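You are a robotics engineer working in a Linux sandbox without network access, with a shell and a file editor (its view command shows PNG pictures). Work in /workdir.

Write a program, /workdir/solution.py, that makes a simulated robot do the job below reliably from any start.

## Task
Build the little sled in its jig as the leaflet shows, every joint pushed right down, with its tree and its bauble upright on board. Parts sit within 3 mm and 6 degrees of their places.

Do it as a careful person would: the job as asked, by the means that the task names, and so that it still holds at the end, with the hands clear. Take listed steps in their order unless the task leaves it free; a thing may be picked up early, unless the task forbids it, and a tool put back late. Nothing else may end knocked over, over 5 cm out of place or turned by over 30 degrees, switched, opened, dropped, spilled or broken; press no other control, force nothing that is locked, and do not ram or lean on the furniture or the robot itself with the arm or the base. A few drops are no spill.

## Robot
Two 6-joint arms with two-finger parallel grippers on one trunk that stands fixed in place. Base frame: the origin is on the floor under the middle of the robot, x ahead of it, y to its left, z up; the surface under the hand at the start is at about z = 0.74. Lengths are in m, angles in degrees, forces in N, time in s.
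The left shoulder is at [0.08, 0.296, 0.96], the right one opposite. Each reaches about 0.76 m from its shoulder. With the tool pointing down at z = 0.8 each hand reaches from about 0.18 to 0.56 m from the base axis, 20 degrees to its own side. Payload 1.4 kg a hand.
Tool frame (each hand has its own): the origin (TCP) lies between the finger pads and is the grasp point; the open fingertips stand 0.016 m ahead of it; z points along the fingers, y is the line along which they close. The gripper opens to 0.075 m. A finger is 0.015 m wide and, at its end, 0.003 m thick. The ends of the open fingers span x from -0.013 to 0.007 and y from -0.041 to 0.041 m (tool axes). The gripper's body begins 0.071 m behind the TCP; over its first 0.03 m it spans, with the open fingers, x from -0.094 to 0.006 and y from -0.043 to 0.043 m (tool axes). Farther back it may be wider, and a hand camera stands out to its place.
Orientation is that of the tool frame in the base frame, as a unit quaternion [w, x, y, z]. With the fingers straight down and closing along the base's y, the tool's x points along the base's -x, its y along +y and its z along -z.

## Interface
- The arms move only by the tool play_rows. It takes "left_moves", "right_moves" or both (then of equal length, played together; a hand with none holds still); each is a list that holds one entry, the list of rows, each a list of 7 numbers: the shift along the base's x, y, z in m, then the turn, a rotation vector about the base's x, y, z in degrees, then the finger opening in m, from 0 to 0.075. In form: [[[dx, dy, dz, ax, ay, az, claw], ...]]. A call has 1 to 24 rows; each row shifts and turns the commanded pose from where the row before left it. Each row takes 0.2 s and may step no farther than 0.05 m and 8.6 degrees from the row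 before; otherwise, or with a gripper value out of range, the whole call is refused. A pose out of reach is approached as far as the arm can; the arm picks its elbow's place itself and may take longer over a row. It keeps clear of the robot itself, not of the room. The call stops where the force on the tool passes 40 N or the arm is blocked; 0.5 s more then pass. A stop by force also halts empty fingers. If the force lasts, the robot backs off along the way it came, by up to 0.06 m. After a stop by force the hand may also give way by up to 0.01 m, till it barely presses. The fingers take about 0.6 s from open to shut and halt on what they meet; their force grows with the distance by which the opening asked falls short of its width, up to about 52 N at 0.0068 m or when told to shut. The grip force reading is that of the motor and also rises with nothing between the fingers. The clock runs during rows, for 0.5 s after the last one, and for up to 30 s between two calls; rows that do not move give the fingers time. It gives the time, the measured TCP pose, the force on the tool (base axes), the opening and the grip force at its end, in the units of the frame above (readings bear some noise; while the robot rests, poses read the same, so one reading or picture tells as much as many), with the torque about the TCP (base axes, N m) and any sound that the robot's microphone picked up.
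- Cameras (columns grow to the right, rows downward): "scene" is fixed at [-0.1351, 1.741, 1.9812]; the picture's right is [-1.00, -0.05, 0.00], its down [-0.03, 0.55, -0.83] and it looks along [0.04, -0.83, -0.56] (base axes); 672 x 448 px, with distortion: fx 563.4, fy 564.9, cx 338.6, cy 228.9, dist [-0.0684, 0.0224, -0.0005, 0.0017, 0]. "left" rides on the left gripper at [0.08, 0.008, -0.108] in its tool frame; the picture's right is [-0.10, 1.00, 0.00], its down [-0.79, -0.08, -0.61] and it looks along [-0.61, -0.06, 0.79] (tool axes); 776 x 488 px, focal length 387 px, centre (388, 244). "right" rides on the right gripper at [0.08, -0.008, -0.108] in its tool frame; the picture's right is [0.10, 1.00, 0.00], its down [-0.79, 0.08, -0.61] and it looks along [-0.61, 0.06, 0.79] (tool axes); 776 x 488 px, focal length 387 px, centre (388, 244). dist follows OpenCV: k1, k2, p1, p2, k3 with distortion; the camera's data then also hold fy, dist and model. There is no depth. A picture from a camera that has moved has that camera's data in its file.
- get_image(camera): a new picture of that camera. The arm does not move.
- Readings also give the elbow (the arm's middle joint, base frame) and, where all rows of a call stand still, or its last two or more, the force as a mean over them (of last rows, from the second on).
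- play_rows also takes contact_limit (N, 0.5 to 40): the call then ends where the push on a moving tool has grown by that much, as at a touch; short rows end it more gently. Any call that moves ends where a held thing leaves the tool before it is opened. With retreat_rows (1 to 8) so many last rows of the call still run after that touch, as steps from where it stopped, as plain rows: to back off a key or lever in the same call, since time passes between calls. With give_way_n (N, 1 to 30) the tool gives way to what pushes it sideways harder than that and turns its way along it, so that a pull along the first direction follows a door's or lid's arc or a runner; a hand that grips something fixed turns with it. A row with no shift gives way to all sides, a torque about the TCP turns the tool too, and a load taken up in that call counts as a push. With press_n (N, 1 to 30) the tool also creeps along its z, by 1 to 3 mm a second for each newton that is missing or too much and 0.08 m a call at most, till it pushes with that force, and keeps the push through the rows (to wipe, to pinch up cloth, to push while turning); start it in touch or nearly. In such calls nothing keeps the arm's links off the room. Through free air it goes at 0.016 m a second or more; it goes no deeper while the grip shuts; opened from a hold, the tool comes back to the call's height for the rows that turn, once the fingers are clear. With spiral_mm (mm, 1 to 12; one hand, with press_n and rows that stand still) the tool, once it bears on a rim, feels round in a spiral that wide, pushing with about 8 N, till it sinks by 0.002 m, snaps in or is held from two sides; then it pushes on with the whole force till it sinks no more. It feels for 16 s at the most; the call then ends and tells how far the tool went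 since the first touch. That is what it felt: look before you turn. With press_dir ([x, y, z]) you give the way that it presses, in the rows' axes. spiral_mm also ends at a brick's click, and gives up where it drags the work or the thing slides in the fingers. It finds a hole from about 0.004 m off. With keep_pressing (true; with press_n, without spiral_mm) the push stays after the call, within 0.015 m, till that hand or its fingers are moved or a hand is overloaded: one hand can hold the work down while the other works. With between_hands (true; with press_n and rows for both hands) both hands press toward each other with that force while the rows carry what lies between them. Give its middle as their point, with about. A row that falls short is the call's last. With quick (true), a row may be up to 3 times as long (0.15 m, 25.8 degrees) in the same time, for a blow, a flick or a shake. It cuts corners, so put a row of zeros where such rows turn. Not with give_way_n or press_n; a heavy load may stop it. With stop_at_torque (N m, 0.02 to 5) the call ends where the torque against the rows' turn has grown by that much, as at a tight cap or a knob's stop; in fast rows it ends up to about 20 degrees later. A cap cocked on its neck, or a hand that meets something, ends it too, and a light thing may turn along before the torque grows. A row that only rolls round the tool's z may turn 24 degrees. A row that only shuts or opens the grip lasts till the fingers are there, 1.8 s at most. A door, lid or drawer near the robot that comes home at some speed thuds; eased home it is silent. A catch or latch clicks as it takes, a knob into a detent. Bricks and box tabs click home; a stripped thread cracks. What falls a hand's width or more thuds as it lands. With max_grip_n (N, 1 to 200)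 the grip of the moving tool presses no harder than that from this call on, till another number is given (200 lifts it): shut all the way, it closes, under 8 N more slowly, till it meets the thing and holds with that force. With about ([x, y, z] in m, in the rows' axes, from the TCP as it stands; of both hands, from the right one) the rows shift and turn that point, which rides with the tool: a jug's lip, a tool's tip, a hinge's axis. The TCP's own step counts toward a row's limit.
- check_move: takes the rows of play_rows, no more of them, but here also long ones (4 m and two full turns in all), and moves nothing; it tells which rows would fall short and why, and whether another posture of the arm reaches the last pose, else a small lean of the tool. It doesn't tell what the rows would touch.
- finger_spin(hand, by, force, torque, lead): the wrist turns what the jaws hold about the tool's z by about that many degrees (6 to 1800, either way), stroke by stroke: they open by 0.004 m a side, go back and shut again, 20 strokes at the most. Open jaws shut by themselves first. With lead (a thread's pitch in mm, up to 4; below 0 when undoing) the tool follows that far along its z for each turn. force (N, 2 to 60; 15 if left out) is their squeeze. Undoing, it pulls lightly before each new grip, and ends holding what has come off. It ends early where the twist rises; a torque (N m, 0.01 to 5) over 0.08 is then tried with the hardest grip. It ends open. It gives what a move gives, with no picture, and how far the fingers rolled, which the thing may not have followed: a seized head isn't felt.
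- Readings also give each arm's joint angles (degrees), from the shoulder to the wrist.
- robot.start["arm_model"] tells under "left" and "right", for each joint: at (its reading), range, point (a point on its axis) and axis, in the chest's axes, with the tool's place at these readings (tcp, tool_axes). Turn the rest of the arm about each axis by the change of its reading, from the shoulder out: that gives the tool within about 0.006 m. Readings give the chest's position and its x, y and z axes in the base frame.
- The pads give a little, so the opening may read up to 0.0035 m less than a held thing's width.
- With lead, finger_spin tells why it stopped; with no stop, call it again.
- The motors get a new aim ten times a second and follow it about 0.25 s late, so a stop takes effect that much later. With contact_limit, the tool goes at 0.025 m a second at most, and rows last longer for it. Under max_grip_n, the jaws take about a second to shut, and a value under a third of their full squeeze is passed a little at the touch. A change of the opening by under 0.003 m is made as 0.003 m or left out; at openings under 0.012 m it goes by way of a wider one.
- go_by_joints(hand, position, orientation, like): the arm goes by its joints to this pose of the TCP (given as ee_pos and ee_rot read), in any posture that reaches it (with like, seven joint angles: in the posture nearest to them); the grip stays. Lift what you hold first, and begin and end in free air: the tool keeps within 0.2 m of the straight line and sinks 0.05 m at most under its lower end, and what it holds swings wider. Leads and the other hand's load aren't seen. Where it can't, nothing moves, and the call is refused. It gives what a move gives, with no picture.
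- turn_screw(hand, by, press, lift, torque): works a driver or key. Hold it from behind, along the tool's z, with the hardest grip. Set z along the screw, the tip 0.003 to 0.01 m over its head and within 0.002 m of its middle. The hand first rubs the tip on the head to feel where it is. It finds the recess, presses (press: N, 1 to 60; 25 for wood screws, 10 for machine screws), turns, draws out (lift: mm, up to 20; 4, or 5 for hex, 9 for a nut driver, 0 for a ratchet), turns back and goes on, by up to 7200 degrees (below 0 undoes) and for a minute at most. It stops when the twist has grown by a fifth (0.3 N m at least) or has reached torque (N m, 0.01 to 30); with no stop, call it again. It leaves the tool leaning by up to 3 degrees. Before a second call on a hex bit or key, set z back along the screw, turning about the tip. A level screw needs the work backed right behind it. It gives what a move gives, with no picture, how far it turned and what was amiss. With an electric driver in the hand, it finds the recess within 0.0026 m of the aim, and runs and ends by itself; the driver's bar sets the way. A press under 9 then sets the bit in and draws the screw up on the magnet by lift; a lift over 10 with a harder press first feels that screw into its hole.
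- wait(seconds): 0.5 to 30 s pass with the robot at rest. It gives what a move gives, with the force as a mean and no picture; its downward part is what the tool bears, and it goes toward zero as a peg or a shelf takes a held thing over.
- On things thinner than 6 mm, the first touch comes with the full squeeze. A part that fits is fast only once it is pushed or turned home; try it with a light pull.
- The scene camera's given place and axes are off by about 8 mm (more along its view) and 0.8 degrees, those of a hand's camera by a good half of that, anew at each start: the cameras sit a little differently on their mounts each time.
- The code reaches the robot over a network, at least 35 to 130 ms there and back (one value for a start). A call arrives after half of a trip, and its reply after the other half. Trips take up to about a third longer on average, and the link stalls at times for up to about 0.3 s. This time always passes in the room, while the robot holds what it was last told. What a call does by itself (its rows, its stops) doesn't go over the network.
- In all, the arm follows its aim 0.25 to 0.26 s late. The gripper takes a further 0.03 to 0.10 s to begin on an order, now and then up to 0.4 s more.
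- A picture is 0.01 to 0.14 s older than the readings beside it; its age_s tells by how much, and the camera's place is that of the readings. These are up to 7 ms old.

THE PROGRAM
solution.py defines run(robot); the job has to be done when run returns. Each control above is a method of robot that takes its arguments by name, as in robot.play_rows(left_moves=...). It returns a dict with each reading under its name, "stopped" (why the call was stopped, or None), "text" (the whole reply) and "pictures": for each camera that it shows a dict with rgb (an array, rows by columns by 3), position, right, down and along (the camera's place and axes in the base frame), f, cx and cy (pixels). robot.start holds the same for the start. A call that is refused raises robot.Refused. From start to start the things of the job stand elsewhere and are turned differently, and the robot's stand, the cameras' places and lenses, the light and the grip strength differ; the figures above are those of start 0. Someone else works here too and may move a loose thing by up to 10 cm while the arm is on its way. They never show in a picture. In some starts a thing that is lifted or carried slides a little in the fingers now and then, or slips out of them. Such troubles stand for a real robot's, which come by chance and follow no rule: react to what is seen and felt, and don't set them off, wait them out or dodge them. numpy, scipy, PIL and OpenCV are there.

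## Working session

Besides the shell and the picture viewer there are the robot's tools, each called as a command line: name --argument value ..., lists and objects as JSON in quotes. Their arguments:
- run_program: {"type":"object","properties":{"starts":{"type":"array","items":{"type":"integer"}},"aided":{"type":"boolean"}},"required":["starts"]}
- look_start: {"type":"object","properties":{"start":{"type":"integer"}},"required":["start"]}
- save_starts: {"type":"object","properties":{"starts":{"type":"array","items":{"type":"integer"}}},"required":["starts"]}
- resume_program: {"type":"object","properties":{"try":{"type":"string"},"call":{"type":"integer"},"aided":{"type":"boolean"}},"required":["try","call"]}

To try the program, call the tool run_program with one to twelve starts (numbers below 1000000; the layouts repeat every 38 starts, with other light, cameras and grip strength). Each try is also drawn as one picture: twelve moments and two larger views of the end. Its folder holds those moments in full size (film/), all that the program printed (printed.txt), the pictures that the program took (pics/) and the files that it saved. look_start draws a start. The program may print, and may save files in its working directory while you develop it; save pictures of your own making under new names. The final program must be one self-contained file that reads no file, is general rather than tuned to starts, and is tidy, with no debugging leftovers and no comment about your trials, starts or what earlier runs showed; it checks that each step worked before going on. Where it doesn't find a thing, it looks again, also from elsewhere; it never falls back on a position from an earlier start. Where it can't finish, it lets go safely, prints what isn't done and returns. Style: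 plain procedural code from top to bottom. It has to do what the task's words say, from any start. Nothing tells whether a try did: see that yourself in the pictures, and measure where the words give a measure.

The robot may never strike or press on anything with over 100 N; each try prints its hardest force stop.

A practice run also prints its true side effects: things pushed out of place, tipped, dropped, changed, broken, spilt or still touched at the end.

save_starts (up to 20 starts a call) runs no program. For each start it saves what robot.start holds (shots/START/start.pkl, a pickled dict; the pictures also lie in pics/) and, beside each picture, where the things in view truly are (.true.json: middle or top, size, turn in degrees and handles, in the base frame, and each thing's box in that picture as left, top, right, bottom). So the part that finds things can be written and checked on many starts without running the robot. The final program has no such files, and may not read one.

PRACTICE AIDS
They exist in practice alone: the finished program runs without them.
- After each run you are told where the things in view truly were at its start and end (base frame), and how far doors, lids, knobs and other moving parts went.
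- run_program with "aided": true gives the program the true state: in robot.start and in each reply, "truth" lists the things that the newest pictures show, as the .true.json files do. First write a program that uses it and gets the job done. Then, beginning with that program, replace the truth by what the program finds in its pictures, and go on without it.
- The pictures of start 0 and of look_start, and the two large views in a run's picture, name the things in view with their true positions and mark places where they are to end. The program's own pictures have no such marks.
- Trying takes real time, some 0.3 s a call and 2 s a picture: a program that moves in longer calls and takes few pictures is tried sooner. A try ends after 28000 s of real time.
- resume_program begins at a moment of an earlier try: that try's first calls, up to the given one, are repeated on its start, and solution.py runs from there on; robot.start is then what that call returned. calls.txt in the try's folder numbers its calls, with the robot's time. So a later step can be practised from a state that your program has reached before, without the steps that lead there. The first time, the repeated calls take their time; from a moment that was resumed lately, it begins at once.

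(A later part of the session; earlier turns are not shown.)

```bash
cd /workdir && ls -la . src dev runs && cat src/p1_shapes.py
```

```text
.:
total 48
drwxr-xr-x  8 agent agent 4096 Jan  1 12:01 .
drwxr-xr-x 22 root  root  4096 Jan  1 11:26 ..
drwxr-xr-x  2 agent agent 4096 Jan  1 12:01 dev
drwxr-xr-x  2 agent agent 4096 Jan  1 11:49 pics
drwxr-xr-x  7 agent agent 4096 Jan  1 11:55 runs
drwxr-xr-x 40 agent agent 4096 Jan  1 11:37 shots
-rw-r--r--  1 agent agent 4499 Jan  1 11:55 solution.py
drwxr-xr-x  2 agent agent 4096 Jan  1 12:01 src
drwxr-xr-x  3 agent agent 4096 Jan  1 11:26 start0
-rw-r--r--  1 agent agent  722 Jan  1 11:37 tab.py
-rw-r--r--  1 agent agent  698 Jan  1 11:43 tab2.py

dev:
total 88
drwxr-xr-x 2 agent agent 4096 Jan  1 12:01 .
drwxr-xr-x 8 agent agent 4096 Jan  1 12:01 ..
-rw-r--r-- 1 agent agent 2922 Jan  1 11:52 ba.py
-rw-r--r-- 1 agent agent 7347 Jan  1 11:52 ba1.pkl
-rw-r--r-- 1 agent agent 7540 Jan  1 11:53 ba2.pkl
-rw-r--r-- 1 agent agent 7540 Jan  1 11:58 ba3.pkl
-rw-r--r-- 1 agent agent 5826 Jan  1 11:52 core0.py
-rw-r--r-- 1 agent agent 1481 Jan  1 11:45 kin.py
-rw-r--r-- 1 agent agent 2174 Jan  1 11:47 lib0.py
-rw-r--r-- 1 agent agent  986 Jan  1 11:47 plan1.py
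-rw-r--r-- 1 agent agent 3259 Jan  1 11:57 shapes0.py
-rw-r--r-- 1 agent agent 2017 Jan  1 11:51 t1.py
-rw-r--r-- 1 agent agent 1468 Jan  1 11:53 t2.py
-rw-r--r-- 1 agent agent 1369 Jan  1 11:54 t3.py
-rw-r--r-- 1 agent agent 1250 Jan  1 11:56 t4.py
-rw-r--r-- 1 agent agent 1506 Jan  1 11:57 t5.py
-rw-r--r-- 1 agent agent  857 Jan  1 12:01 t6.py
-rw-r--r-- 1 agent agent 1601 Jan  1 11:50 util.py

runs:
total 28
drwxr-xr-x 7 agent agent 4096 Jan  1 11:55 .
drwxr-xr-x 8 agent agent 4096 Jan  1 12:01 ..
drwxr-xr-x 3 agent agent 4096 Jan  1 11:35 002_start1
drwxr-xr-x 4 agent agent 4096 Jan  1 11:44 004_start0
drwxr-xr-x 4 agent agent 4096 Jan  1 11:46 005_start11
drwxr-xr-x 4 agent agent 4096 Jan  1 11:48 006_start11
drwxr-xr-x 4 agent agent 4096 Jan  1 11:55 007_start2

src:
total 40
drwxr-xr-x 2 agent agent  4096 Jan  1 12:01 .
drwxr-xr-x 8 agent agent  4096 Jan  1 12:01 ..
-rw-r--r-- 1 agent agent 12333 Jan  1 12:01 p1_shapes.py
-rw-r--r-- 1 agent agent 12712 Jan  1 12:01 p2_vision.py
"""Builds the little sled in its jig, in the order of the leaflet.

The hand cameras do all the measuring: the edges of known shapes are fitted to their pictures,
which places the hands, the loose parts and the part in the fingers relative to the jig.
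World frame: the origin is on the table under the sled's deck, x to the sled's rear, z up.
Lengths are in metres (shapes are drawn in millimetres), angles in degrees.
"""
import cv2
import numpy as np
from scipy.optimize import least_squares
from scipy.spatial.transform import Rotation

MM = 0.001
UP = np.array([0.0, 0.0, 1.0])


# ---------------------------------------------------------------- poses

def turn(x=0.0, y=0.0, z=0.0):
    """Rotation matrix for a rotation vector in degrees."""
    return Rotation.from_rotvec([x, y, z], degrees=True).as_matrix()


def turn_of(R):
    return Rotation.from_matrix(R).as_rotvec(degrees=True)


def pose(p=(0, 0, 0), R=np.eye(3)):
    T = np.eye(4)
    T[:3, :3], T[:3, 3] = R, p
    return T


def at(x=0.0, y=0.0, z=0.0, yaw=0.0):
    """Level pose from millimetres and degrees."""
    return pose(np.array([x, y, z]) * MM, turn(z=yaw))


def inv(T):
    return np.linalg.inv(T)


def apply(T, points):
    return np.asarray(points) @ T[:3, :3].T + T[:3, 3]


def twist(v):
    """Pose for a small shift (m) and turn (degrees)."""
    return pose(v[:3], turn(*v[3:]))


def twist_of(T):
    return np.r_[T[:3, 3], turn_of(T[:3, :3])]


def shifted(T, shift):
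    return pose(T[:3, 3] + shift, T[:3, :3])


def gap(A, B):
    """Shift and turn, in the outer axes, that take pose A to pose B."""
    return np.r_[B[:3, 3] - A[:3, 3], turn_of(B[:3, :3] @ A[:3, :3].T)]


def between(A, B, share):
    d = gap(A, B) * share
    return pose(A[:3, 3] + d[:3], turn(*d[3:]) @ A[:3, :3])


def norm(v):
    return np.linalg.norm(v, axis=-1)


def unit(v):
    return v / (norm(v)[..., None] + 1e-12)


def heading(v):
    return np.degrees(np.arctan2(v[1], v[0]))


def spread(shift, angle, lift=None, tilt=None):
    """Standard deviations of a pose, from millimetres and degrees."""
    lift, tilt = shift if lift is None else lift, angle if tilt is None else tilt
    return np.array([shift * MM, shift * MM, lift * MM, tilt, tilt, angle]) + 1e-7


# ---------------------------------------------------------------- shapes
# A shape holds points on its edges, each with the edge's direction, the normals and finishes of
# its two faces and its kind, and a list of solids for occlusion and clearance.

BOARD, BOARD_SIDE, PLY, BURNT, RED, BLUE, YARN, GOLD, BLACK = range(9)
TONE = np.array([0.7, 0.4, 0.55, 0.25, 0.55, 0.2, 0.55, 0.55, 0.2])
RIDGE, GROOVE, SMOOTH = range(3)
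AXES = {"z": np.eye(3), "y": turn(x=90), "x": np.array([[0.0, 0, 1], [1, 0, 0], [0, 1, 0]])}
CELLS_PER_MM = 4


def arc(x, y, radius, start, end, count, radius_y=None):
    a = np.radians(np.linspace(start, end, count))
    return list(zip(x + radius * np.cos(a), y + (radius_y or radius) * np.sin(a)))


def disc(x, y, radius):
    return arc(x, y, radius, 0, 345, 24)


def rectangle(x, y, length, width, radius=0):
    corners = ((1, 1, 0), (-1, 1, 90), (-1, -1, 180), (1, -1, 270))
    return [point for sx, sy, a in corners
            for point in arc(x + sx * (length / 2 - radius), y + sy * (width / 2 - radius), radius, a, a + 90,
                             5 if radius else 1)]


def edge_rows(start, end, normal_a, normal_b, kind, finish_a, finish_b, step=2.0):
    start, end = np.array(start, float), np.array(end, float)
    count = int(norm(end - start) / step + 0.7)
    return [[*(start + (i + 0.5) / count * (end - start)), *unit(end - start), *normal_a, *normal_b,
             kind, finish_a, finish_b] for i in range(count)]


def make_shape(rows, solids=(), axis="z"):
    rows, A = np.array(rows).reshape(-1, 15), AXES[axis]
    return {"point": rows[:, :3] @ A.T * MM, "along": rows[:, 3:6] @ A.T, "a": rows[:, 6:9] @ A.T,
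            "b": rows[:, 9:12] @ A.T, "kind": rows[:, 12].astype(int), "finish": rows[:, 13:].astype(int),
            "solids": list(solids)}


def solid(rings, low, high, axis="z"):
    """An extruded outline with holes, as a map of the signed distance to that outline."""
    rings = [np.array(ring, float) for ring in rings]
    corner, far = rings[0].min(0) - 1, rings[0].max(0) + 1
    mask = np.zeros(((far - corner)[::-1] * CELLS_PER_MM + 2).astype(int), np.uint8)
    cv2.fillPoly(mask, [np.round((ring - corner) * CELLS_PER_MM * 16).astype(np.int32) for ring in rings], 1, shift=4)
    depth = cv2.distanceTransform(1 - mask, cv2.DIST_L2, 5) - cv2.distanceTransform(mask, cv2.DIST_L2, 5)
    return {"T": pose(R=AXES[axis]), "low": np.r_[corner, low] * MM, "high": np.r_[far, high] * MM,
            "depth": depth * (MM / CELLS_PER_MM)}


def prism(outline, low, high, axis, face, side, holes=(), ends=(0, 1), walls=True, filled=True):
    rows = []
    for index, ring in enumerate([outline, *holes]):
        P = np.array(ring, float)
        if (cv2.contourArea(P.astype(np.float32), True) > 0) == (index > 0):
            P = P[::-1]
        Q = np.roll(P, -1, 0)
        along = np.c_[unit(Q - P), np.zeros(len(P))]
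        out = np.cross(along, UP)
        for i in range(len(P)):
            for end in ends:
                z = (low, high)[end]
                rows += edge_rows([*P[i], z], [*Q[i], z], UP * (2 * end - 1), out[i], RIDGE, face, side)
            if walls:
                kind = SMOOTH if along[i] @ along[i - 1] > 0.85 else RIDGE if out[i - 1] @ along[i] < 0 else GROOVE
                rows += edge_rows([*P[i], low], [*P[i], high], out[i - 1], out[i], kind, side, side)
    return make_shape(rows, [solid([outline, *holes], low, high, axis)] if filled else [], axis)


def cone(low, high, radius_low, radius_high, finish, ends=(0, 1), slices=1):
    rows, ring = [], np.c_[arc(0, 0, 1, 0, 350, 36), np.zeros(36)]
    out = unit(unit(ring + np.roll(ring, -1, 0)) + UP * (radius_low - radius_high) / (high - low))
    rims = ring * radius_low + UP * low, ring * radius_high + UP * high
    for i in range(36):
        rows += edge_rows(rims[0][i], rims[1][i], out[i - 1], out[i], SMOOTH, finish, finish)
        for end in ends:
            rows += edge_rows(rims[end][i], rims[end][(i + 1) % 36], UP * (2 * end - 1), out[i], RIDGE, finish, finish,
                              step=1.5)
    z = np.linspace(low, high, slices + 1)
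    radii = np.interp((z[1:] + z[:-1]) / 2, (low, high), (radius_low, radius_high))
    return make_shape(rows, [solid([disc(0, 0, r)], z[i], z[i + 1]) for i, r in enumerate(radii)])


def joined(*shapes):
    shape = {key: np.concatenate([s[key] for s in shapes]) for key in shapes[0] if key != "solids"}
    return {**shape, "solids": [body for s in shapes for body in s["solids"]]}


def board(outline, height, holes=()):
    return joined(prism(outline, 0, height, "z", BOARD, BOARD_SIDE, holes, ends=(1,), walls=False),
                  prism(outline, 0, height, "z", BOARD_SIDE, PLY, ends=(0,), walls=False, filled=False))


def notch(middle, mouth, bottom):
    lip = mouth + 2.1 * np.sign(bottom - mouth)
    return [(middle + 6.2, mouth), (middle + 4.15, lip), (middle + 4.15, bottom),
            (middle - 4.15, bottom), (middle - 4.15, lip), (middle - 6.2, mouth)]


POST, BACK_POST, FORK, GAUGE, PEG = 52.5, 89.5, -115.5, 40.0, 42.0
TREE_HOLE, BAUBLE_HOLE, BALL = -28.0, 20.0, 22.5
FEET = [(55, 0), *notch(GAUGE, 0, 10), *notch(-GAUGE, 0, 10), (-55, 0)]


def runner_shape():
    outline = [(BACK_POST + 12.6, 0)]
    for x in (BACK_POST, POST, -POST):
        outline += [(x + 12.6, 12), (x + 12.6, 50), *notch(x, 50, 40), (x - 12.6, 50), (x - 16, 12)]
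    outline += arc(-65.5, 56, 44, -99, -166.5, 8)[:-1] + arc(FORK, 56, 12.5, -55, 70, 8)
    outline += [(FORK + 4.25, 52), (FORK - 4.25, 52)] + arc(FORK, 56, 12.5, 110, 245, 8)
    return prism(outline + arc(-65.5, 56, 56, -168, -90, 11)[1:], -4, 4, "y", PLY, BURNT)


def bearer_shape():
    pegs = [joined(prism(rectangle(0, y, 8, 8), 22, 29.5, "z", PLY, PLY, ends=()),
                   prism(rectangle(0, y, 5.5, 5.5), 29.5, 32, "z", PLY, PLY, ends=(1,), walls=False))
            for y in (-PEG, 0, PEG)]
    return joined(prism(FEET + [(-55, 22), (55, 22)], -4, 4, "x", PLY, BURNT), *pegs)


def slat_shape(width, finish, holes=()):
    holes = [rectangle(-POST, 0, 8.3, 8.3), rectangle(POST, 0, 8.3, 8.3), *holes]
    return prism(rectangle(0, 0, 155, width, 4.4), 0, 6, "z", finish, BURNT, holes)


def tow_bar_shape():
    ends = [joined(prism(disc(0, 0, 3.9), *sorted((s * 34, s * 46)), "y", PLY, PLY, ends=()),
                   prism(rectangle(0, 0, 15.8, 15.8), *sorted((s * 46, s * 58)), "y", RED, RED)) for s in (-1, 1)]
    return joined(prism(disc(0, 0, 6.6), -33.7, 33.7, "y", RED, RED), *ends)


def bauble_shape():
    """The origin is the middle of the ball; the ball's outline depends on the view and is added later."""
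    shape = cone(21.5, 30, 6.3, 6.3, GOLD, ends=(1,))
    for z in np.arange(-BALL, BALL, 5):
        shape["solids"].append(solid([disc(0, 0, np.sqrt(BALL ** 2 - (z + 2.5) ** 2) - 0.8)], z, z + 5))
    shape["solids"].append(solid([disc(0, 0, 1.5)], 30, 41))
    return {**shape, "ball": BALL * MM}


def jig_shape():
    slots = [rectangle(3.8, y, 197.2, 8.2) for y in (-GAUGE, GAUGE)]
    arrow = [(-86, 0), (-66, -17.5), (-66, -6), (-50, -6), (-50, 6), (-66, 6), (-66, 17.5)]
    return joined(board(rectangle(-3, 0, 246.1, 136.2, 5), 16, slots),
                  prism(arrow, 16, 16.1, "z", BURNT, BOARD, ends=(1,), walls=False, filled=False))


def rack_shape():
    slots = [rectangle(x, 42, 9.4, 111.8) for x in (65, -15, -85)] + [rectangle(6.5, y, 197.5, 9.4) for y in (-85, -40)]
    return board(rectangle(0, 0, 241, 211, 5), 11, slots)


def slat_rest_shape():
    rails = [prism(rectangle(x, 0, 8, 170), 4, 13, "z", BOARD, BOARD_SIDE, ends=(1,)) for x in (-39, 39)]
    return joined(board(rectangle(0, 0, 130, 170), 4), *rails)


def make_shapes():
    return {
        "jig": jig_shape(), "rack": rack_shape(), "slat rest": slat_rest_shape(),
        "ornament rack": board(rectangle(0, 0, 58, 138, 4), 16, [disc(0, 38, 12), disc(0, -40, 4)]),
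        "runner": runner_shape(), "bearer": bearer_shape(),
        "wide slat": slat_shape(32, PLY, [disc(TREE_HOLE, 0, 3.2), disc(BAUBLE_HOLE, 0, 10.3)]),
        "narrow slat": slat_shape(20, RED),
        "backrest": prism(FEET + arc(0, 49.6, 55, 180, 0, 25, 30.4), -4, 4, "x", RED, BURNT),
        "tow bar": tow_bar_shape(),
        "tree": joined(cone(0, 11, 3, 3, PLY, ends=(0,)), cone(11, 22, 10.5, 10.5, BURNT, ends=(0,)),
                       cone(22, 75, 14, 3.2, YARN, slices=6)),
        "bauble": bauble_shape(),
    }


def depth_at(body, xy):
    cell = ((xy - body["low"][:2]) * (CELLS_PER_MM / MM) + 0.5).astype(int)
    rows, columns = body["depth"].shape
    return body["depth"][cell[..., 1].clip(0, rows - 1), cell[..., 0].clip(0, columns - 1)]


def distance_to(shape, T, points, limit=0.04):
    """Signed distance from points to a shape at pose T, up to a limit."""
    result = np.full(len(points), limit)
    for body in shape["solids"]:
        P = apply(inv(T @ body["T"]), points)
        beyond = np.maximum(body["low"] - P, P - body["high"])
        near = np.flatnonzero(beyond.max(1) < limit)
        flat = depth_at(body, P[near, :2])
        flat = np.where(beyond[near, :2].max(1) > 0, np.hypot(flat, norm(beyond[near, :2].clip(0))), flat)
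        d = np.c_[flat, beyond[near, 2]]
        result[near] = np.minimum(result[near], norm(d.clip(0)) + d.max(1).clip(None, 0))
    return result


def hidden_by(shape, T, points):
    """Which points (camera frame) lie behind or inside a shape at pose T."""
    hidden, steps = np.zeros(len(points), bool), (np.arange(20) + 0.5) / 20
    for body in shape["solids"]:
        M = inv(T @ body["T"])
        eye, ray = M[:3, 3], points @ M[:3, :3].T + 1e-12
        t0, t1 = (body["low"] + 0.15 * MM - eye) / ray, (body["high"] - 0.15 * MM - eye) / ray
        enter, leave = np.minimum(t0, t1).max(1).clip(0), np.maximum(t0, t1).min(1).clip(None, 0.998)
        k = np.flatnonzero((enter < leave) & ~hidden)
        t = enter[k, None] + (leave - enter)[k, None] * steps
        hidden[k] = (depth_at(body, eye[:2] + t[..., None] * ray[k, None, :2]) < -0.4 * MM).any(1)
    return hidden
```

```bash
cd /workdir && cat src/p2_vision.py && cat dev/kin.py dev/lib0.py dev/util.py
```

```text
# ---------------------------------------------------------------- what the program knows
# THINGS: name -> kind, world pose "T", its uncertainty "sd", and for a held thing "hand" and its
# pose "in_hand". ARMS: hand -> arm model, calibration, last readings and the grip's world pose "T".

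SHAPES, THINGS, ARMS, STATE = {}, {}, {}, {}
HANDS = ("left", "right")


def add_thing(name, kind, T, sd):
    THINGS[name] = {"kind": kind, "shape": SHAPES[kind], "T": T, "sd": sd, "hand": None}


def place_of(name):
    thing = THINGS[name]
    return ARMS[thing["hand"]]["T"] @ thing["in_hand"] if thing["hand"] else thing["T"]


# ---------------------------------------------------------------- the gripper, in its own frame
# The origin lies between the pads, 16 mm behind the middle of the fingertips; the axes are the tool's.

FINGER_Z = np.array([16, 10.5, 2, -6, -14, -20.6, -27, -37.8, -47, -62])
FINGER_THICKNESS = np.array([2.8, 4.1, 5.55, 6.95, 8.85, 11.65, 14.2, 18.75, 22.85, 26])


def finger_back(z):
    return -5 - (16 - z) * 0.933


def finger_shape(width):
    """The fingers' edges that the hand's own camera sees against the background."""
    rows = []
    for s in (-1, 1):
        y, inward = s * width / MM / 2, np.array([0, -s, 0])
        rows += edge_rows((5, y, 16), (-5, y, 16), inward, UP, RIDGE, BLACK, BLACK, 1)
        rows += edge_rows((-5, y, 16), (finger_back(-4), y, -4), inward, (-0.73, 0, 0.68), RIDGE, BLACK, BLACK, 1)
        outer = np.c_[np.full(8, 5), y + s * FINGER_THICKNESS[:8], FINGER_Z[:8]]
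        for a, b in zip(outer, outer[1:]):
            rows += edge_rows(a, b, (1, 0, 0), -inward, RIDGE, BLACK, BLACK, 1)
        rows += edge_rows((5, y, 16), outer[0], (1, 0, 0), UP, RIDGE, BLACK, BLACK, 0.5)
    return make_shape(rows)


def gripper_balls(width):
    """Centres and radii of balls that cover the fingers, the gripper's body and its camera."""
    balls = []
    for z in (14.5, 11, 7, 2, -3, -9, -16, -24, -33, -43, -54):
        r = np.interp(-z, -FINGER_Z, FINGER_THICKNESS) / 2
        back = finger_back(z) + 0.4 * r - 2
        for x in np.linspace(7 - r, back, int((7 - r - back) / max(r * 1.3, 3.5)) + 2):
            balls += [(x, s * (width / MM / 2 + r), z, r) for s in (-1, 1)]
    reach = max(33, width / MM / 2 + 20)
    balls += [(x, y, z, 12) for x in np.linspace(-84, -4, 6) for y in np.linspace(-reach, reach, 7) for z in (-76, -92)]
    balls += [(-44, 0, z, 36) for z in (-115, -140, -165, -190)]
    balls += [(x, 0, -118, 9) for x in range(0, 80, 12)] + [(86, y, -117, 17) for y in (-16, 0, 16)]
    return np.array(balls) * MM


# ---------------------------------------------------------------- pictures

def pixels(view, points):
    return points[..., :2] / points[..., 2:] * view["f"] + view["centre"]


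def camera_of(view):
    """World pose of the camera; the view follows its arm's pose while that arm has not moved."""
    return view["T"] @ ARMS[view["hand"]]["camera"]


def mask_fingers(view, margin=4):
    to_camera, mask = inv(ARMS[view["hand"]]["camera"]), np.zeros(view["rgb"].shape[:2], np.uint8)
    for s in (-1, 1):
        y = s * view["width"] / MM / 2
        for i in range(len(FINGER_Z) - 1):
            corners = [(x, y + s * t, FINGER_Z[k]) for k in (i, i + 1)
                       for x, t in ((5, 0), (5, FINGER_THICKNESS[k]), (finger_back(FINGER_Z[k]), min(FINGER_Z[k], 0) / 15))]
            uv = pixels(view, apply(to_camera, np.array(corners) * MM))
            cv2.fillConvexPoly(mask, cv2.convexHull(uv.round().astype(np.int32)), 1)
    base = pixels(view, apply(to_camera, np.array([(5, -70, -52), (5, 70, -52), (5, 70, -90), (5, -70, -90)]) * MM))
    cv2.fillConvexPoly(mask, base.round().astype(np.int32), 1)
    view["free"] = cv2.dilate(mask, np.ones((2 * margin + 1, 2 * margin + 1), np.uint8)) == 0


def make_view(hand, picture):
    arm = ARMS[hand]
    view = {"hand": hand, "rgb": picture["rgb"], "f": picture["f"], "T": arm["T"], "width": arm["width"],
            "centre": np.array([picture["cx"], picture["cy"]]) - 0.5, "joints": arm["joints"], "read": arm["read"],
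            "smooth": cv2.GaussianBlur(np.sqrt(picture["rgb"].astype(np.float32) / 255), (0, 0), 0.7)}
    mask_fingers(view)
    return view


def ball_outline(radius, centre):
    """The rim of a ball as a camera sees it: points, directions and outward normals."""
    sight, a = unit(centre), np.linspace(0, 2 * np.pi, 90, endpoint=False)[:, None]
    u = unit(np.cross(sight, (0, 1, 0)))
    out = np.cos(a) * u + np.sin(a) * np.cross(sight, u)
    ratio = radius / norm(centre)
    return centre - sight * radius * ratio + out * radius * np.sqrt(1 - ratio ** 2), np.cross(sight, out), out


def visible_edges(view, shape, T, blockers=(), masked=True):
    """The edge points in view of a shape at T (camera frame): points, picture normals, brighter side."""
    P, R = apply(T, shape["point"]), T[:3, :3]
    a, b, along = shape["a"] @ R.T, shape["b"] @ R.T, shape["along"] @ R.T
    sees_a, sees_b = (a * P).sum(1) < 0, (b * P).sum(1) < 0
    keep = np.choose(shape["kind"], [sees_a | sees_b, sees_a & sees_b, sees_a ^ sees_b])
    both, tone = sees_a & sees_b, TONE[shape["finish"]]
    rise = np.where(both, tone[:, 1] - tone[:, 0], 0.47 - np.where(sees_a, tone[:, 0], tone[:, 1]))
    toward = np.where(both[:, None], b - a, a + b) * (np.sign(rise) * (abs(rise) > 0.15))[:, None]
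    P, along, toward = P[keep], along[keep], toward[keep]
    if "ball" in shape:
        P, along, toward = (np.r_[old, new] for old, new in zip((P, along, toward), ball_outline(shape["ball"], T[:3, 3])))
    k = np.flatnonzero(P[:, 2] > 0.03)
    uv, size = pixels(view, P[k]), np.array(view["free"].shape[::-1])
    k = k[((uv > 3) & (uv < size - 4)).all(1)]
    if masked:
        uv = pixels(view, P[k]).round().astype(int)
        k = k[view["free"][uv[:, 1], uv[:, 0]]]
    for other, T_other in [(shape, T), *blockers]:
        k = k[~hidden_by(other, T_other, P[k])]
    k = k[norm(np.cross(unit(P[k]), along[k])) > 0.25]
    P, uv = P[k], pixels(view, P[k])
    normal = unit(pixels(view, P + along[k] * MM) - uv)[:, ::-1] * (-1, 1)
    return P, normal, np.sign(((pixels(view, P + toward[k] * MM) - uv) * normal).sum(1))


def edge_peaks(view, uv, normal, brighter, reach, keep=5):
    """Offsets (px) and strengths (0 to 1) of the strongest edges along each normal."""
    s, profile = np.arange(-reach - 1, reach + 1.1, 0.5), 0
    for aside in (-1.5, 0, 1.5):
        q = (uv[:, None] + aside * normal[:, None, ::-1] * (1, -1) + s[:, None] * normal[:, None]).astype(np.float32)
        profile = profile + cv2.remap(view["smooth"], q[..., 0], q[..., 1], cv2.INTER_LINEAR,
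                                      borderMode=cv2.BORDER_REPLICATE) / 3
    step = profile[:, 2:] - profile[:, :-2]
    slope = norm(step)
    before, here, after = slope[:, :-2], slope[:, 1:-1], slope[:, 2:]
    strength = ((here >= after) & (here > before)) * np.clip((here - 0.008) / 0.03, 0, 1)
    strength *= np.where(step[:, 1:-1, 0] * brighter[:, None] < 0, 0.15, 1)
    offset = s[2:-2] + 0.25 * ((before - after) / np.minimum(before - 2 * here + after, -1e-9)).clip(-1, 1)
    best = np.argsort(-strength * (1 + here), 1)[:, :keep]
    return np.take_along_axis(offset, best, 1), np.take_along_axis(strength, best, 1)


def pixel_rows(view, P, normal, frame):
    """How far each edge point moves along its normal per twist (m, degrees) of a frame (camera axes)."""
    g = np.c_[normal, -(normal * P[:, :2]).sum(1) / P[:, 2]] * (view["f"] / P[:, 2:])
    return np.c_[g @ frame[:3, :3], np.radians(np.cross(P - frame[:3, 3], g) @ frame[:3, :3])]


def solve_edges(rows, offset, strength, sd, so_far, widths):
    """The twists that draw the edge points onto the peaks: step, inlier weights, information."""
    step, prior = np.zeros(len(sd)), np.diag(sd ** -2.0)
    for width in widths:
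        pull = strength * np.exp(-0.5 * ((offset - (rows @ step)[:, None]) / width) ** 2)
        total = pull.sum(1)
        target, weight = (pull * offset).sum(1) / (total + 1e-12), total / (total + 0.15)
        weighted = rows.T * (weight / (8 * width ** 2))
        information = weighted @ rows
        step = np.linalg.solve(information + prior, weighted @ target - prior @ so_far)
    return step, np.minimum(total * 1.5, 1), information


WIDE = ((26, (12, 10, 8, 8)), (16, (7, 6, 5, 4)), (10, (4, 3, 2.5, 2)), (5, (1.5, 1.2, 1, 1)), (3, (1, 0.8, 0.8)))
NEAR, FINE = WIDE[2:], WIDE[3:]


def fit_camera_mount(hand, views):
    """Places the camera on its gripper from the outline of the fingers."""
    arm, so_far = ARMS[hand], np.zeros(6)
    for reach, widths in WIDE[:1] + WIDE:
        rows, peaks, T = [], [], inv(arm["camera"])
        for view in views:
            P, normal, brighter = visible_edges(view, finger_shape(view["width"]), T, masked=False)
            rows.append(-pixel_rows(view, P, normal, np.eye(4)))
            peaks.append(edge_peaks(view, pixels(view, P), normal, brighter, reach))
        step, inlier, _ = solve_edges(np.vstack(rows), *np.concatenate(peaks, 1), spread(4, 0.4), so_far, widths)
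        arm["camera"], so_far = arm["camera"] @ twist(step), so_far + step
    for view in views:
        mask_fingers(view)
    return inlier.mean()


def fit(views, names, stages=NEAR, hand_sd=spread(2.5, 0.6)):
    """Moves the hands and the named things, within their uncertainties, till their edges match the
    views. Returns for each thing the share of its edge points that match, and their number."""
    by_hand = {view["hand"]: view for view in views}
    column = {key: slice(6 * i, 6 * i + 6) for i, key in enumerate([*by_hand, *names])}
    sd = np.concatenate([hand_sd] * len(views) + [THINGS[name]["sd"] for name in names])
    so_far, result = np.zeros(len(sd)), {name: (0.0, 0) for name in names}
    grip = lambda hand: by_hand[hand]["T"] if hand in by_hand else ARMS[hand]["T"]
    for reach, widths in stages:
        rows, peaks, owners = [], [], []
        places = {name: grip(t["hand"]) @ t["in_hand"] if t["hand"] else t["T"] for name, t in THINGS.items()}
        for view in views:
            to_camera = inv(camera_of(view))
            scene = {name: (THINGS[name]["shape"], to_camera @ T) for name, T in places.items()}
            for name in names:
                P, normal, brighter = visible_edges(view, *scene[name], [scene[n] for n in scene if n != name])
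                for other in HANDS:
                    if other != view["hand"] and len(P):
                        k = ~behind_gripper(other, to_camera @ grip(other), P)
                        P, normal, brighter = P[k], normal[k], brighter[k]
                if len(P) < 5:
                    continue
                holder, J = THINGS[name]["hand"], np.zeros((len(P), len(sd)))
                frame = grip(holder) if holder else pose(places[name][:3, 3])
                J[:, column[name]] = pixel_rows(view, P, normal, to_camera @ frame)
                if holder in by_hand:
                    J[:, column[holder]] = J[:, column[name]]
                J[:, column[view["hand"]]] -= pixel_rows(view, P, normal, to_camera @ view["T"])
                rows.append(J)
                peaks.append(edge_peaks(view, pixels(view, P), normal, brighter, reach))
                owners += [name] * len(P)
        if not rows:
            return result
        step, inlier, information = solve_edges(np.vstack(rows), *np.concatenate(peaks, 1), sd, so_far, widths)
        so_far += step
        for view in views:
            view["T"] = view["T"] @ twist(step[column[view["hand"]]])
        for name in names:
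            thing, move = THINGS[name], twist(step[column[name]])
            if thing["hand"]:
                thing["in_hand"] = move @ thing["in_hand"]
            else:
                thing["T"] = pose(thing["T"][:3, 3]) @ move @ pose(R=thing["T"][:3, :3])
    covariance = np.linalg.inv(information + np.diag(sd ** -2.0))
    for view in views:
        view["covariance"] = covariance[column[view["hand"]], column[view["hand"]]]
    for name in names:
        mine = inlier[np.array(owners) == name]
        result[name] = (mine.mean() if len(mine) else 0.0, len(mine))
        THINGS[name]["left_sd"] = np.sqrt(np.diag(covariance)[column[name]])
    return result


def behind_gripper(hand, T, points):
    """Which points (camera frame) the gripper at T hides."""
    balls = gripper_balls(ARMS[hand]["width"])
    centres, distance = apply(T, balls[:, :3]), norm(points)[:, None]
    along = np.clip(unit(points) @ centres.T, 0, distance)
    miss = (centres ** 2).sum(1) - 2 * along * (unit(points) @ centres.T) + along ** 2
    return (miss < (balls[:, 3] + 1.2 * MM) ** 2).any(1)

import numpy as np, pickle
from scipy.spatial.transform import Rotation as Rot
IDX=[0,1,3,4,5,6]
def rodr(ax,a):
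    x,y,z=ax; K=np.array([[0,-z,y],[z,0,-x],[-y,x,0]])
    return np.eye(3)+np.sin(a)*K+(1-np.cos(a))*K@K
class Arm:
    def __init__(s,start,h):
        m=start['arm_model'][h]; c=np.array(start['chest position'])
        s.at=np.array(m['at'])[IDX]; s.rng=np.array(m['range'])[IDX]
        s.pt=np.array(m['point'])[IDX]+c; s.ax=np.array(m['axis'])[IDX]; s.ax/=np.linalg.norm(s.ax,axis=1)[:,None]
        s.tcp=np.array(m['tcp'])+c; s.R=np.array(m['tool_axes']).T
        u,_,v=np.linalg.svd(s.R); s.R=u@v
    def fk(s,q,full=False):
        R=np.eye(3); t=np.zeros(3); P=[];A=[]
        for i in range(6):
            P.append(R@s.pt[i]+t); A.append(R@s.ax[i])
            Ri=rodr(s.ax[i],np.radians(q[i]-s.at[i]))
            t=t+R@(s.pt[i]-Ri@s.pt[i]); R=R@Ri
        if full: return R@s.tcp+t,R@s.R,np.array(P),np.array(A)
        return R@s.tcp+t,R@s.R
    def ik(s,p,R,q0=None):
        q=np.array(s.at if q0 is None else q0,float)
        for it in range(60):
            pp,RR,P,A=s.fk(q,True)
            e=np.r_[p-pp,0.2*Rot.from_matrix(R@RR.T).as_rotvec()]
            if np.linalg.norm(e)<1e-5: break
            J=np.vstack([np.cross(A,pp-P).T,0.2*A.T])
            dq=np.degrees(J.T@np.linalg.solve(J@J.T+1e-5*np.eye(6),e))
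            dq*=min(1,25/np.abs(dq).max())
            q=np.clip(q+dq,s.rng[:,0],s.rng[:,1])
        return q,np.linalg.norm(e)
import numpy as np, pickle, time
from scipy.spatial.transform import Rotation as Rot
DOWN=np.array([[-1.,0,0],[0,1,0],[0,0,-1]])
def Rq(q): return Rot.from_quat([q[1],q[2],q[3],q[0]]).as_matrix()
def rv(v): return Rot.from_rotvec(np.radians(v)).as_matrix()
def orient(yaw=0,pitch=0,roll=0):
    return rv([0,0,yaw])@rv([0,-pitch,0])@rv([roll,0,0])@DOWN
S={}
LOG=[]
def init(robot):
    S['robot']=robot; S['r']=robot.start
    for h in('left','right'):
        S[h]=dict(p=np.array(robot.start[h+'_ee_pos']),R=Rq(robot.start[h+'_ee_rot']),w=0.075)
def note(kind,r,**kw):
    S['r']={**S['r'],**r}
    LOG.append(dict(kind=kind,r=r,cmd={h:dict(S[h]) for h in('left','right')},**kw))
def meas(h): return np.array(S['r'][h+'_ee_pos']),Rq(S['r'][h+'_ee_rot'])
def move(h,p=None,R=None,w=None,step=0.04,astep=8,hold=0,**kw):
    c=S[h]
    p=c['p'] if p is None else np.array(p,float); R=c['R'] if R is None else R; w=c['w'] if w is None else w
    d=p-c['p']; a=np.degrees(Rot.from_matrix(R@c['R'].T).as_rotvec())
    n=max(1,int(np.ceil(max(np.linalg.norm(d)/step,np.linalg.norm(a)/astep))))
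    rows=[[*(d/n),*(a/n),w]]*n+[[0,0,0,0,0,0,w]]*hold
    rows=[[float(x) for x in r] for r in rows]
    for i in range(0,len(rows),24):
        r=S['robot'].play_rows(**{h+'_moves':[rows[i:i+24]]},**kw)
        if r['stopped']: break
    c.update(p=p,R=R,w=w); note('move',r,hand=h)
    mp,mR=meas(h)
    print(h,'cmd',np.round(p,4),'err',np.round((mp-p)*1000,1),np.round(np.degrees(Rot.from_matrix(mR@R.T).as_rotvec()),2),'F',r[h+'_contact_force'],'w',r[h+'_width'],r[h+'_finger_force'],'t',r['time_s'],r['stopped'])
    return r
def look(h):
    r=S['robot'].get_image(camera=h); note('look',r,hand=h); return r
def dump(name='log.pkl'): pickle.dump(LOG,open(name,'wb'))
CAMS={'left':np.array([0.08,0.008,-0.108]),'right':np.array([0.08,-0.008,-0.108])}
def viewpose(h,target,az,el,dist,off=19):
    # line of sight el degrees below the horizon, heading az
    d=np.array([np.cos(np.radians(el))*np.cos(np.radians(az)),np.cos(np.radians(el))*np.sin(np.radians(az)),-np.sin(np.radians(el))])
    cam=np.array(target)-d*dist
    R=orient(az,90-el+off-37.6)
    return cam-R@CAMS[h],R
import pickle,cv2,numpy as np
def looks(run):
    L=pickle.load(open(f'/workdir/runs/{run}/log.pkl','rb')); out=[]; last=None
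    for e in L:
        if e['kind']=='look': out.append(dict(hand=e['hand'],pic=e['r']['pictures'][e['hand']],read=last,truth=e['r'].get('truth')))
        else: last=e['r']
    return out
def camT(p):
    T=np.eye(4); R=np.array([p['right'],p['down'],p['along']]).T; u,_,v=np.linalg.svd(R); T[:3,:3]=u@v; T[:3,3]=p['position']; return T
def rect(p,T,o,u,v,ur,vr,res=4,grid=10):
    U,V=np.meshgrid(np.arange(ur[0]*res,ur[1]*res)/res,np.arange(vr[1]*res,vr[0]*res,-1)/res)
    X=np.array(o)+U[...,None]*np.array(u)/1000+V[...,None]*np.array(v)/1000
    c=(X-T[:3,3])@T[:3,:3]
    im=cv2.remap(p['rgb'][...,::-1],(c[...,0]/c[...,2]*p['f']+p['cx']-.5).astype('f'),(c[...,1]/c[...,2]*p['f']+p['cy']-.5).astype('f'),cv2.INTER_CUBIC)
    im=np.clip(im*1.3,0,255).astype('u1')
    for a in range(-(-ur[0]//grid)*grid,ur[1],grid):
        for b in range(-(-vr[0]//grid)*grid,vr[1],grid):
            x,y=int((a-ur[0])*res),int((vr[1]-b)*res); cv2.drawMarker(im,(x,y),(255,255,0),0,3,1)
        if a%(2*grid)==0: cv2.putText(im,str(a),(int((a-ur[0])*res)-8,10),0,0.35,(0,255,255),1)
    for b in range(-(-vr[0]//grid)*grid,vr[1],grid): cv2.putText(im,str(b),(0,int((vr[1]-b)*res)+4),0,0.35,(0,255,255),1)
    return im
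def stack(ims,ax=0):
    if ax==0:
        w=max(i.shape[1] for i in ims); return np.vstack([cv2.copyMakeBorder(i,0,2,0,w-i.shape[1],0) for i in ims])
    h=max(i.shape[0] for i in ims); return np.hstack([cv2.copyMakeBorder(i,0,h-i.shape[0],0,2,0) for i in ims])
```

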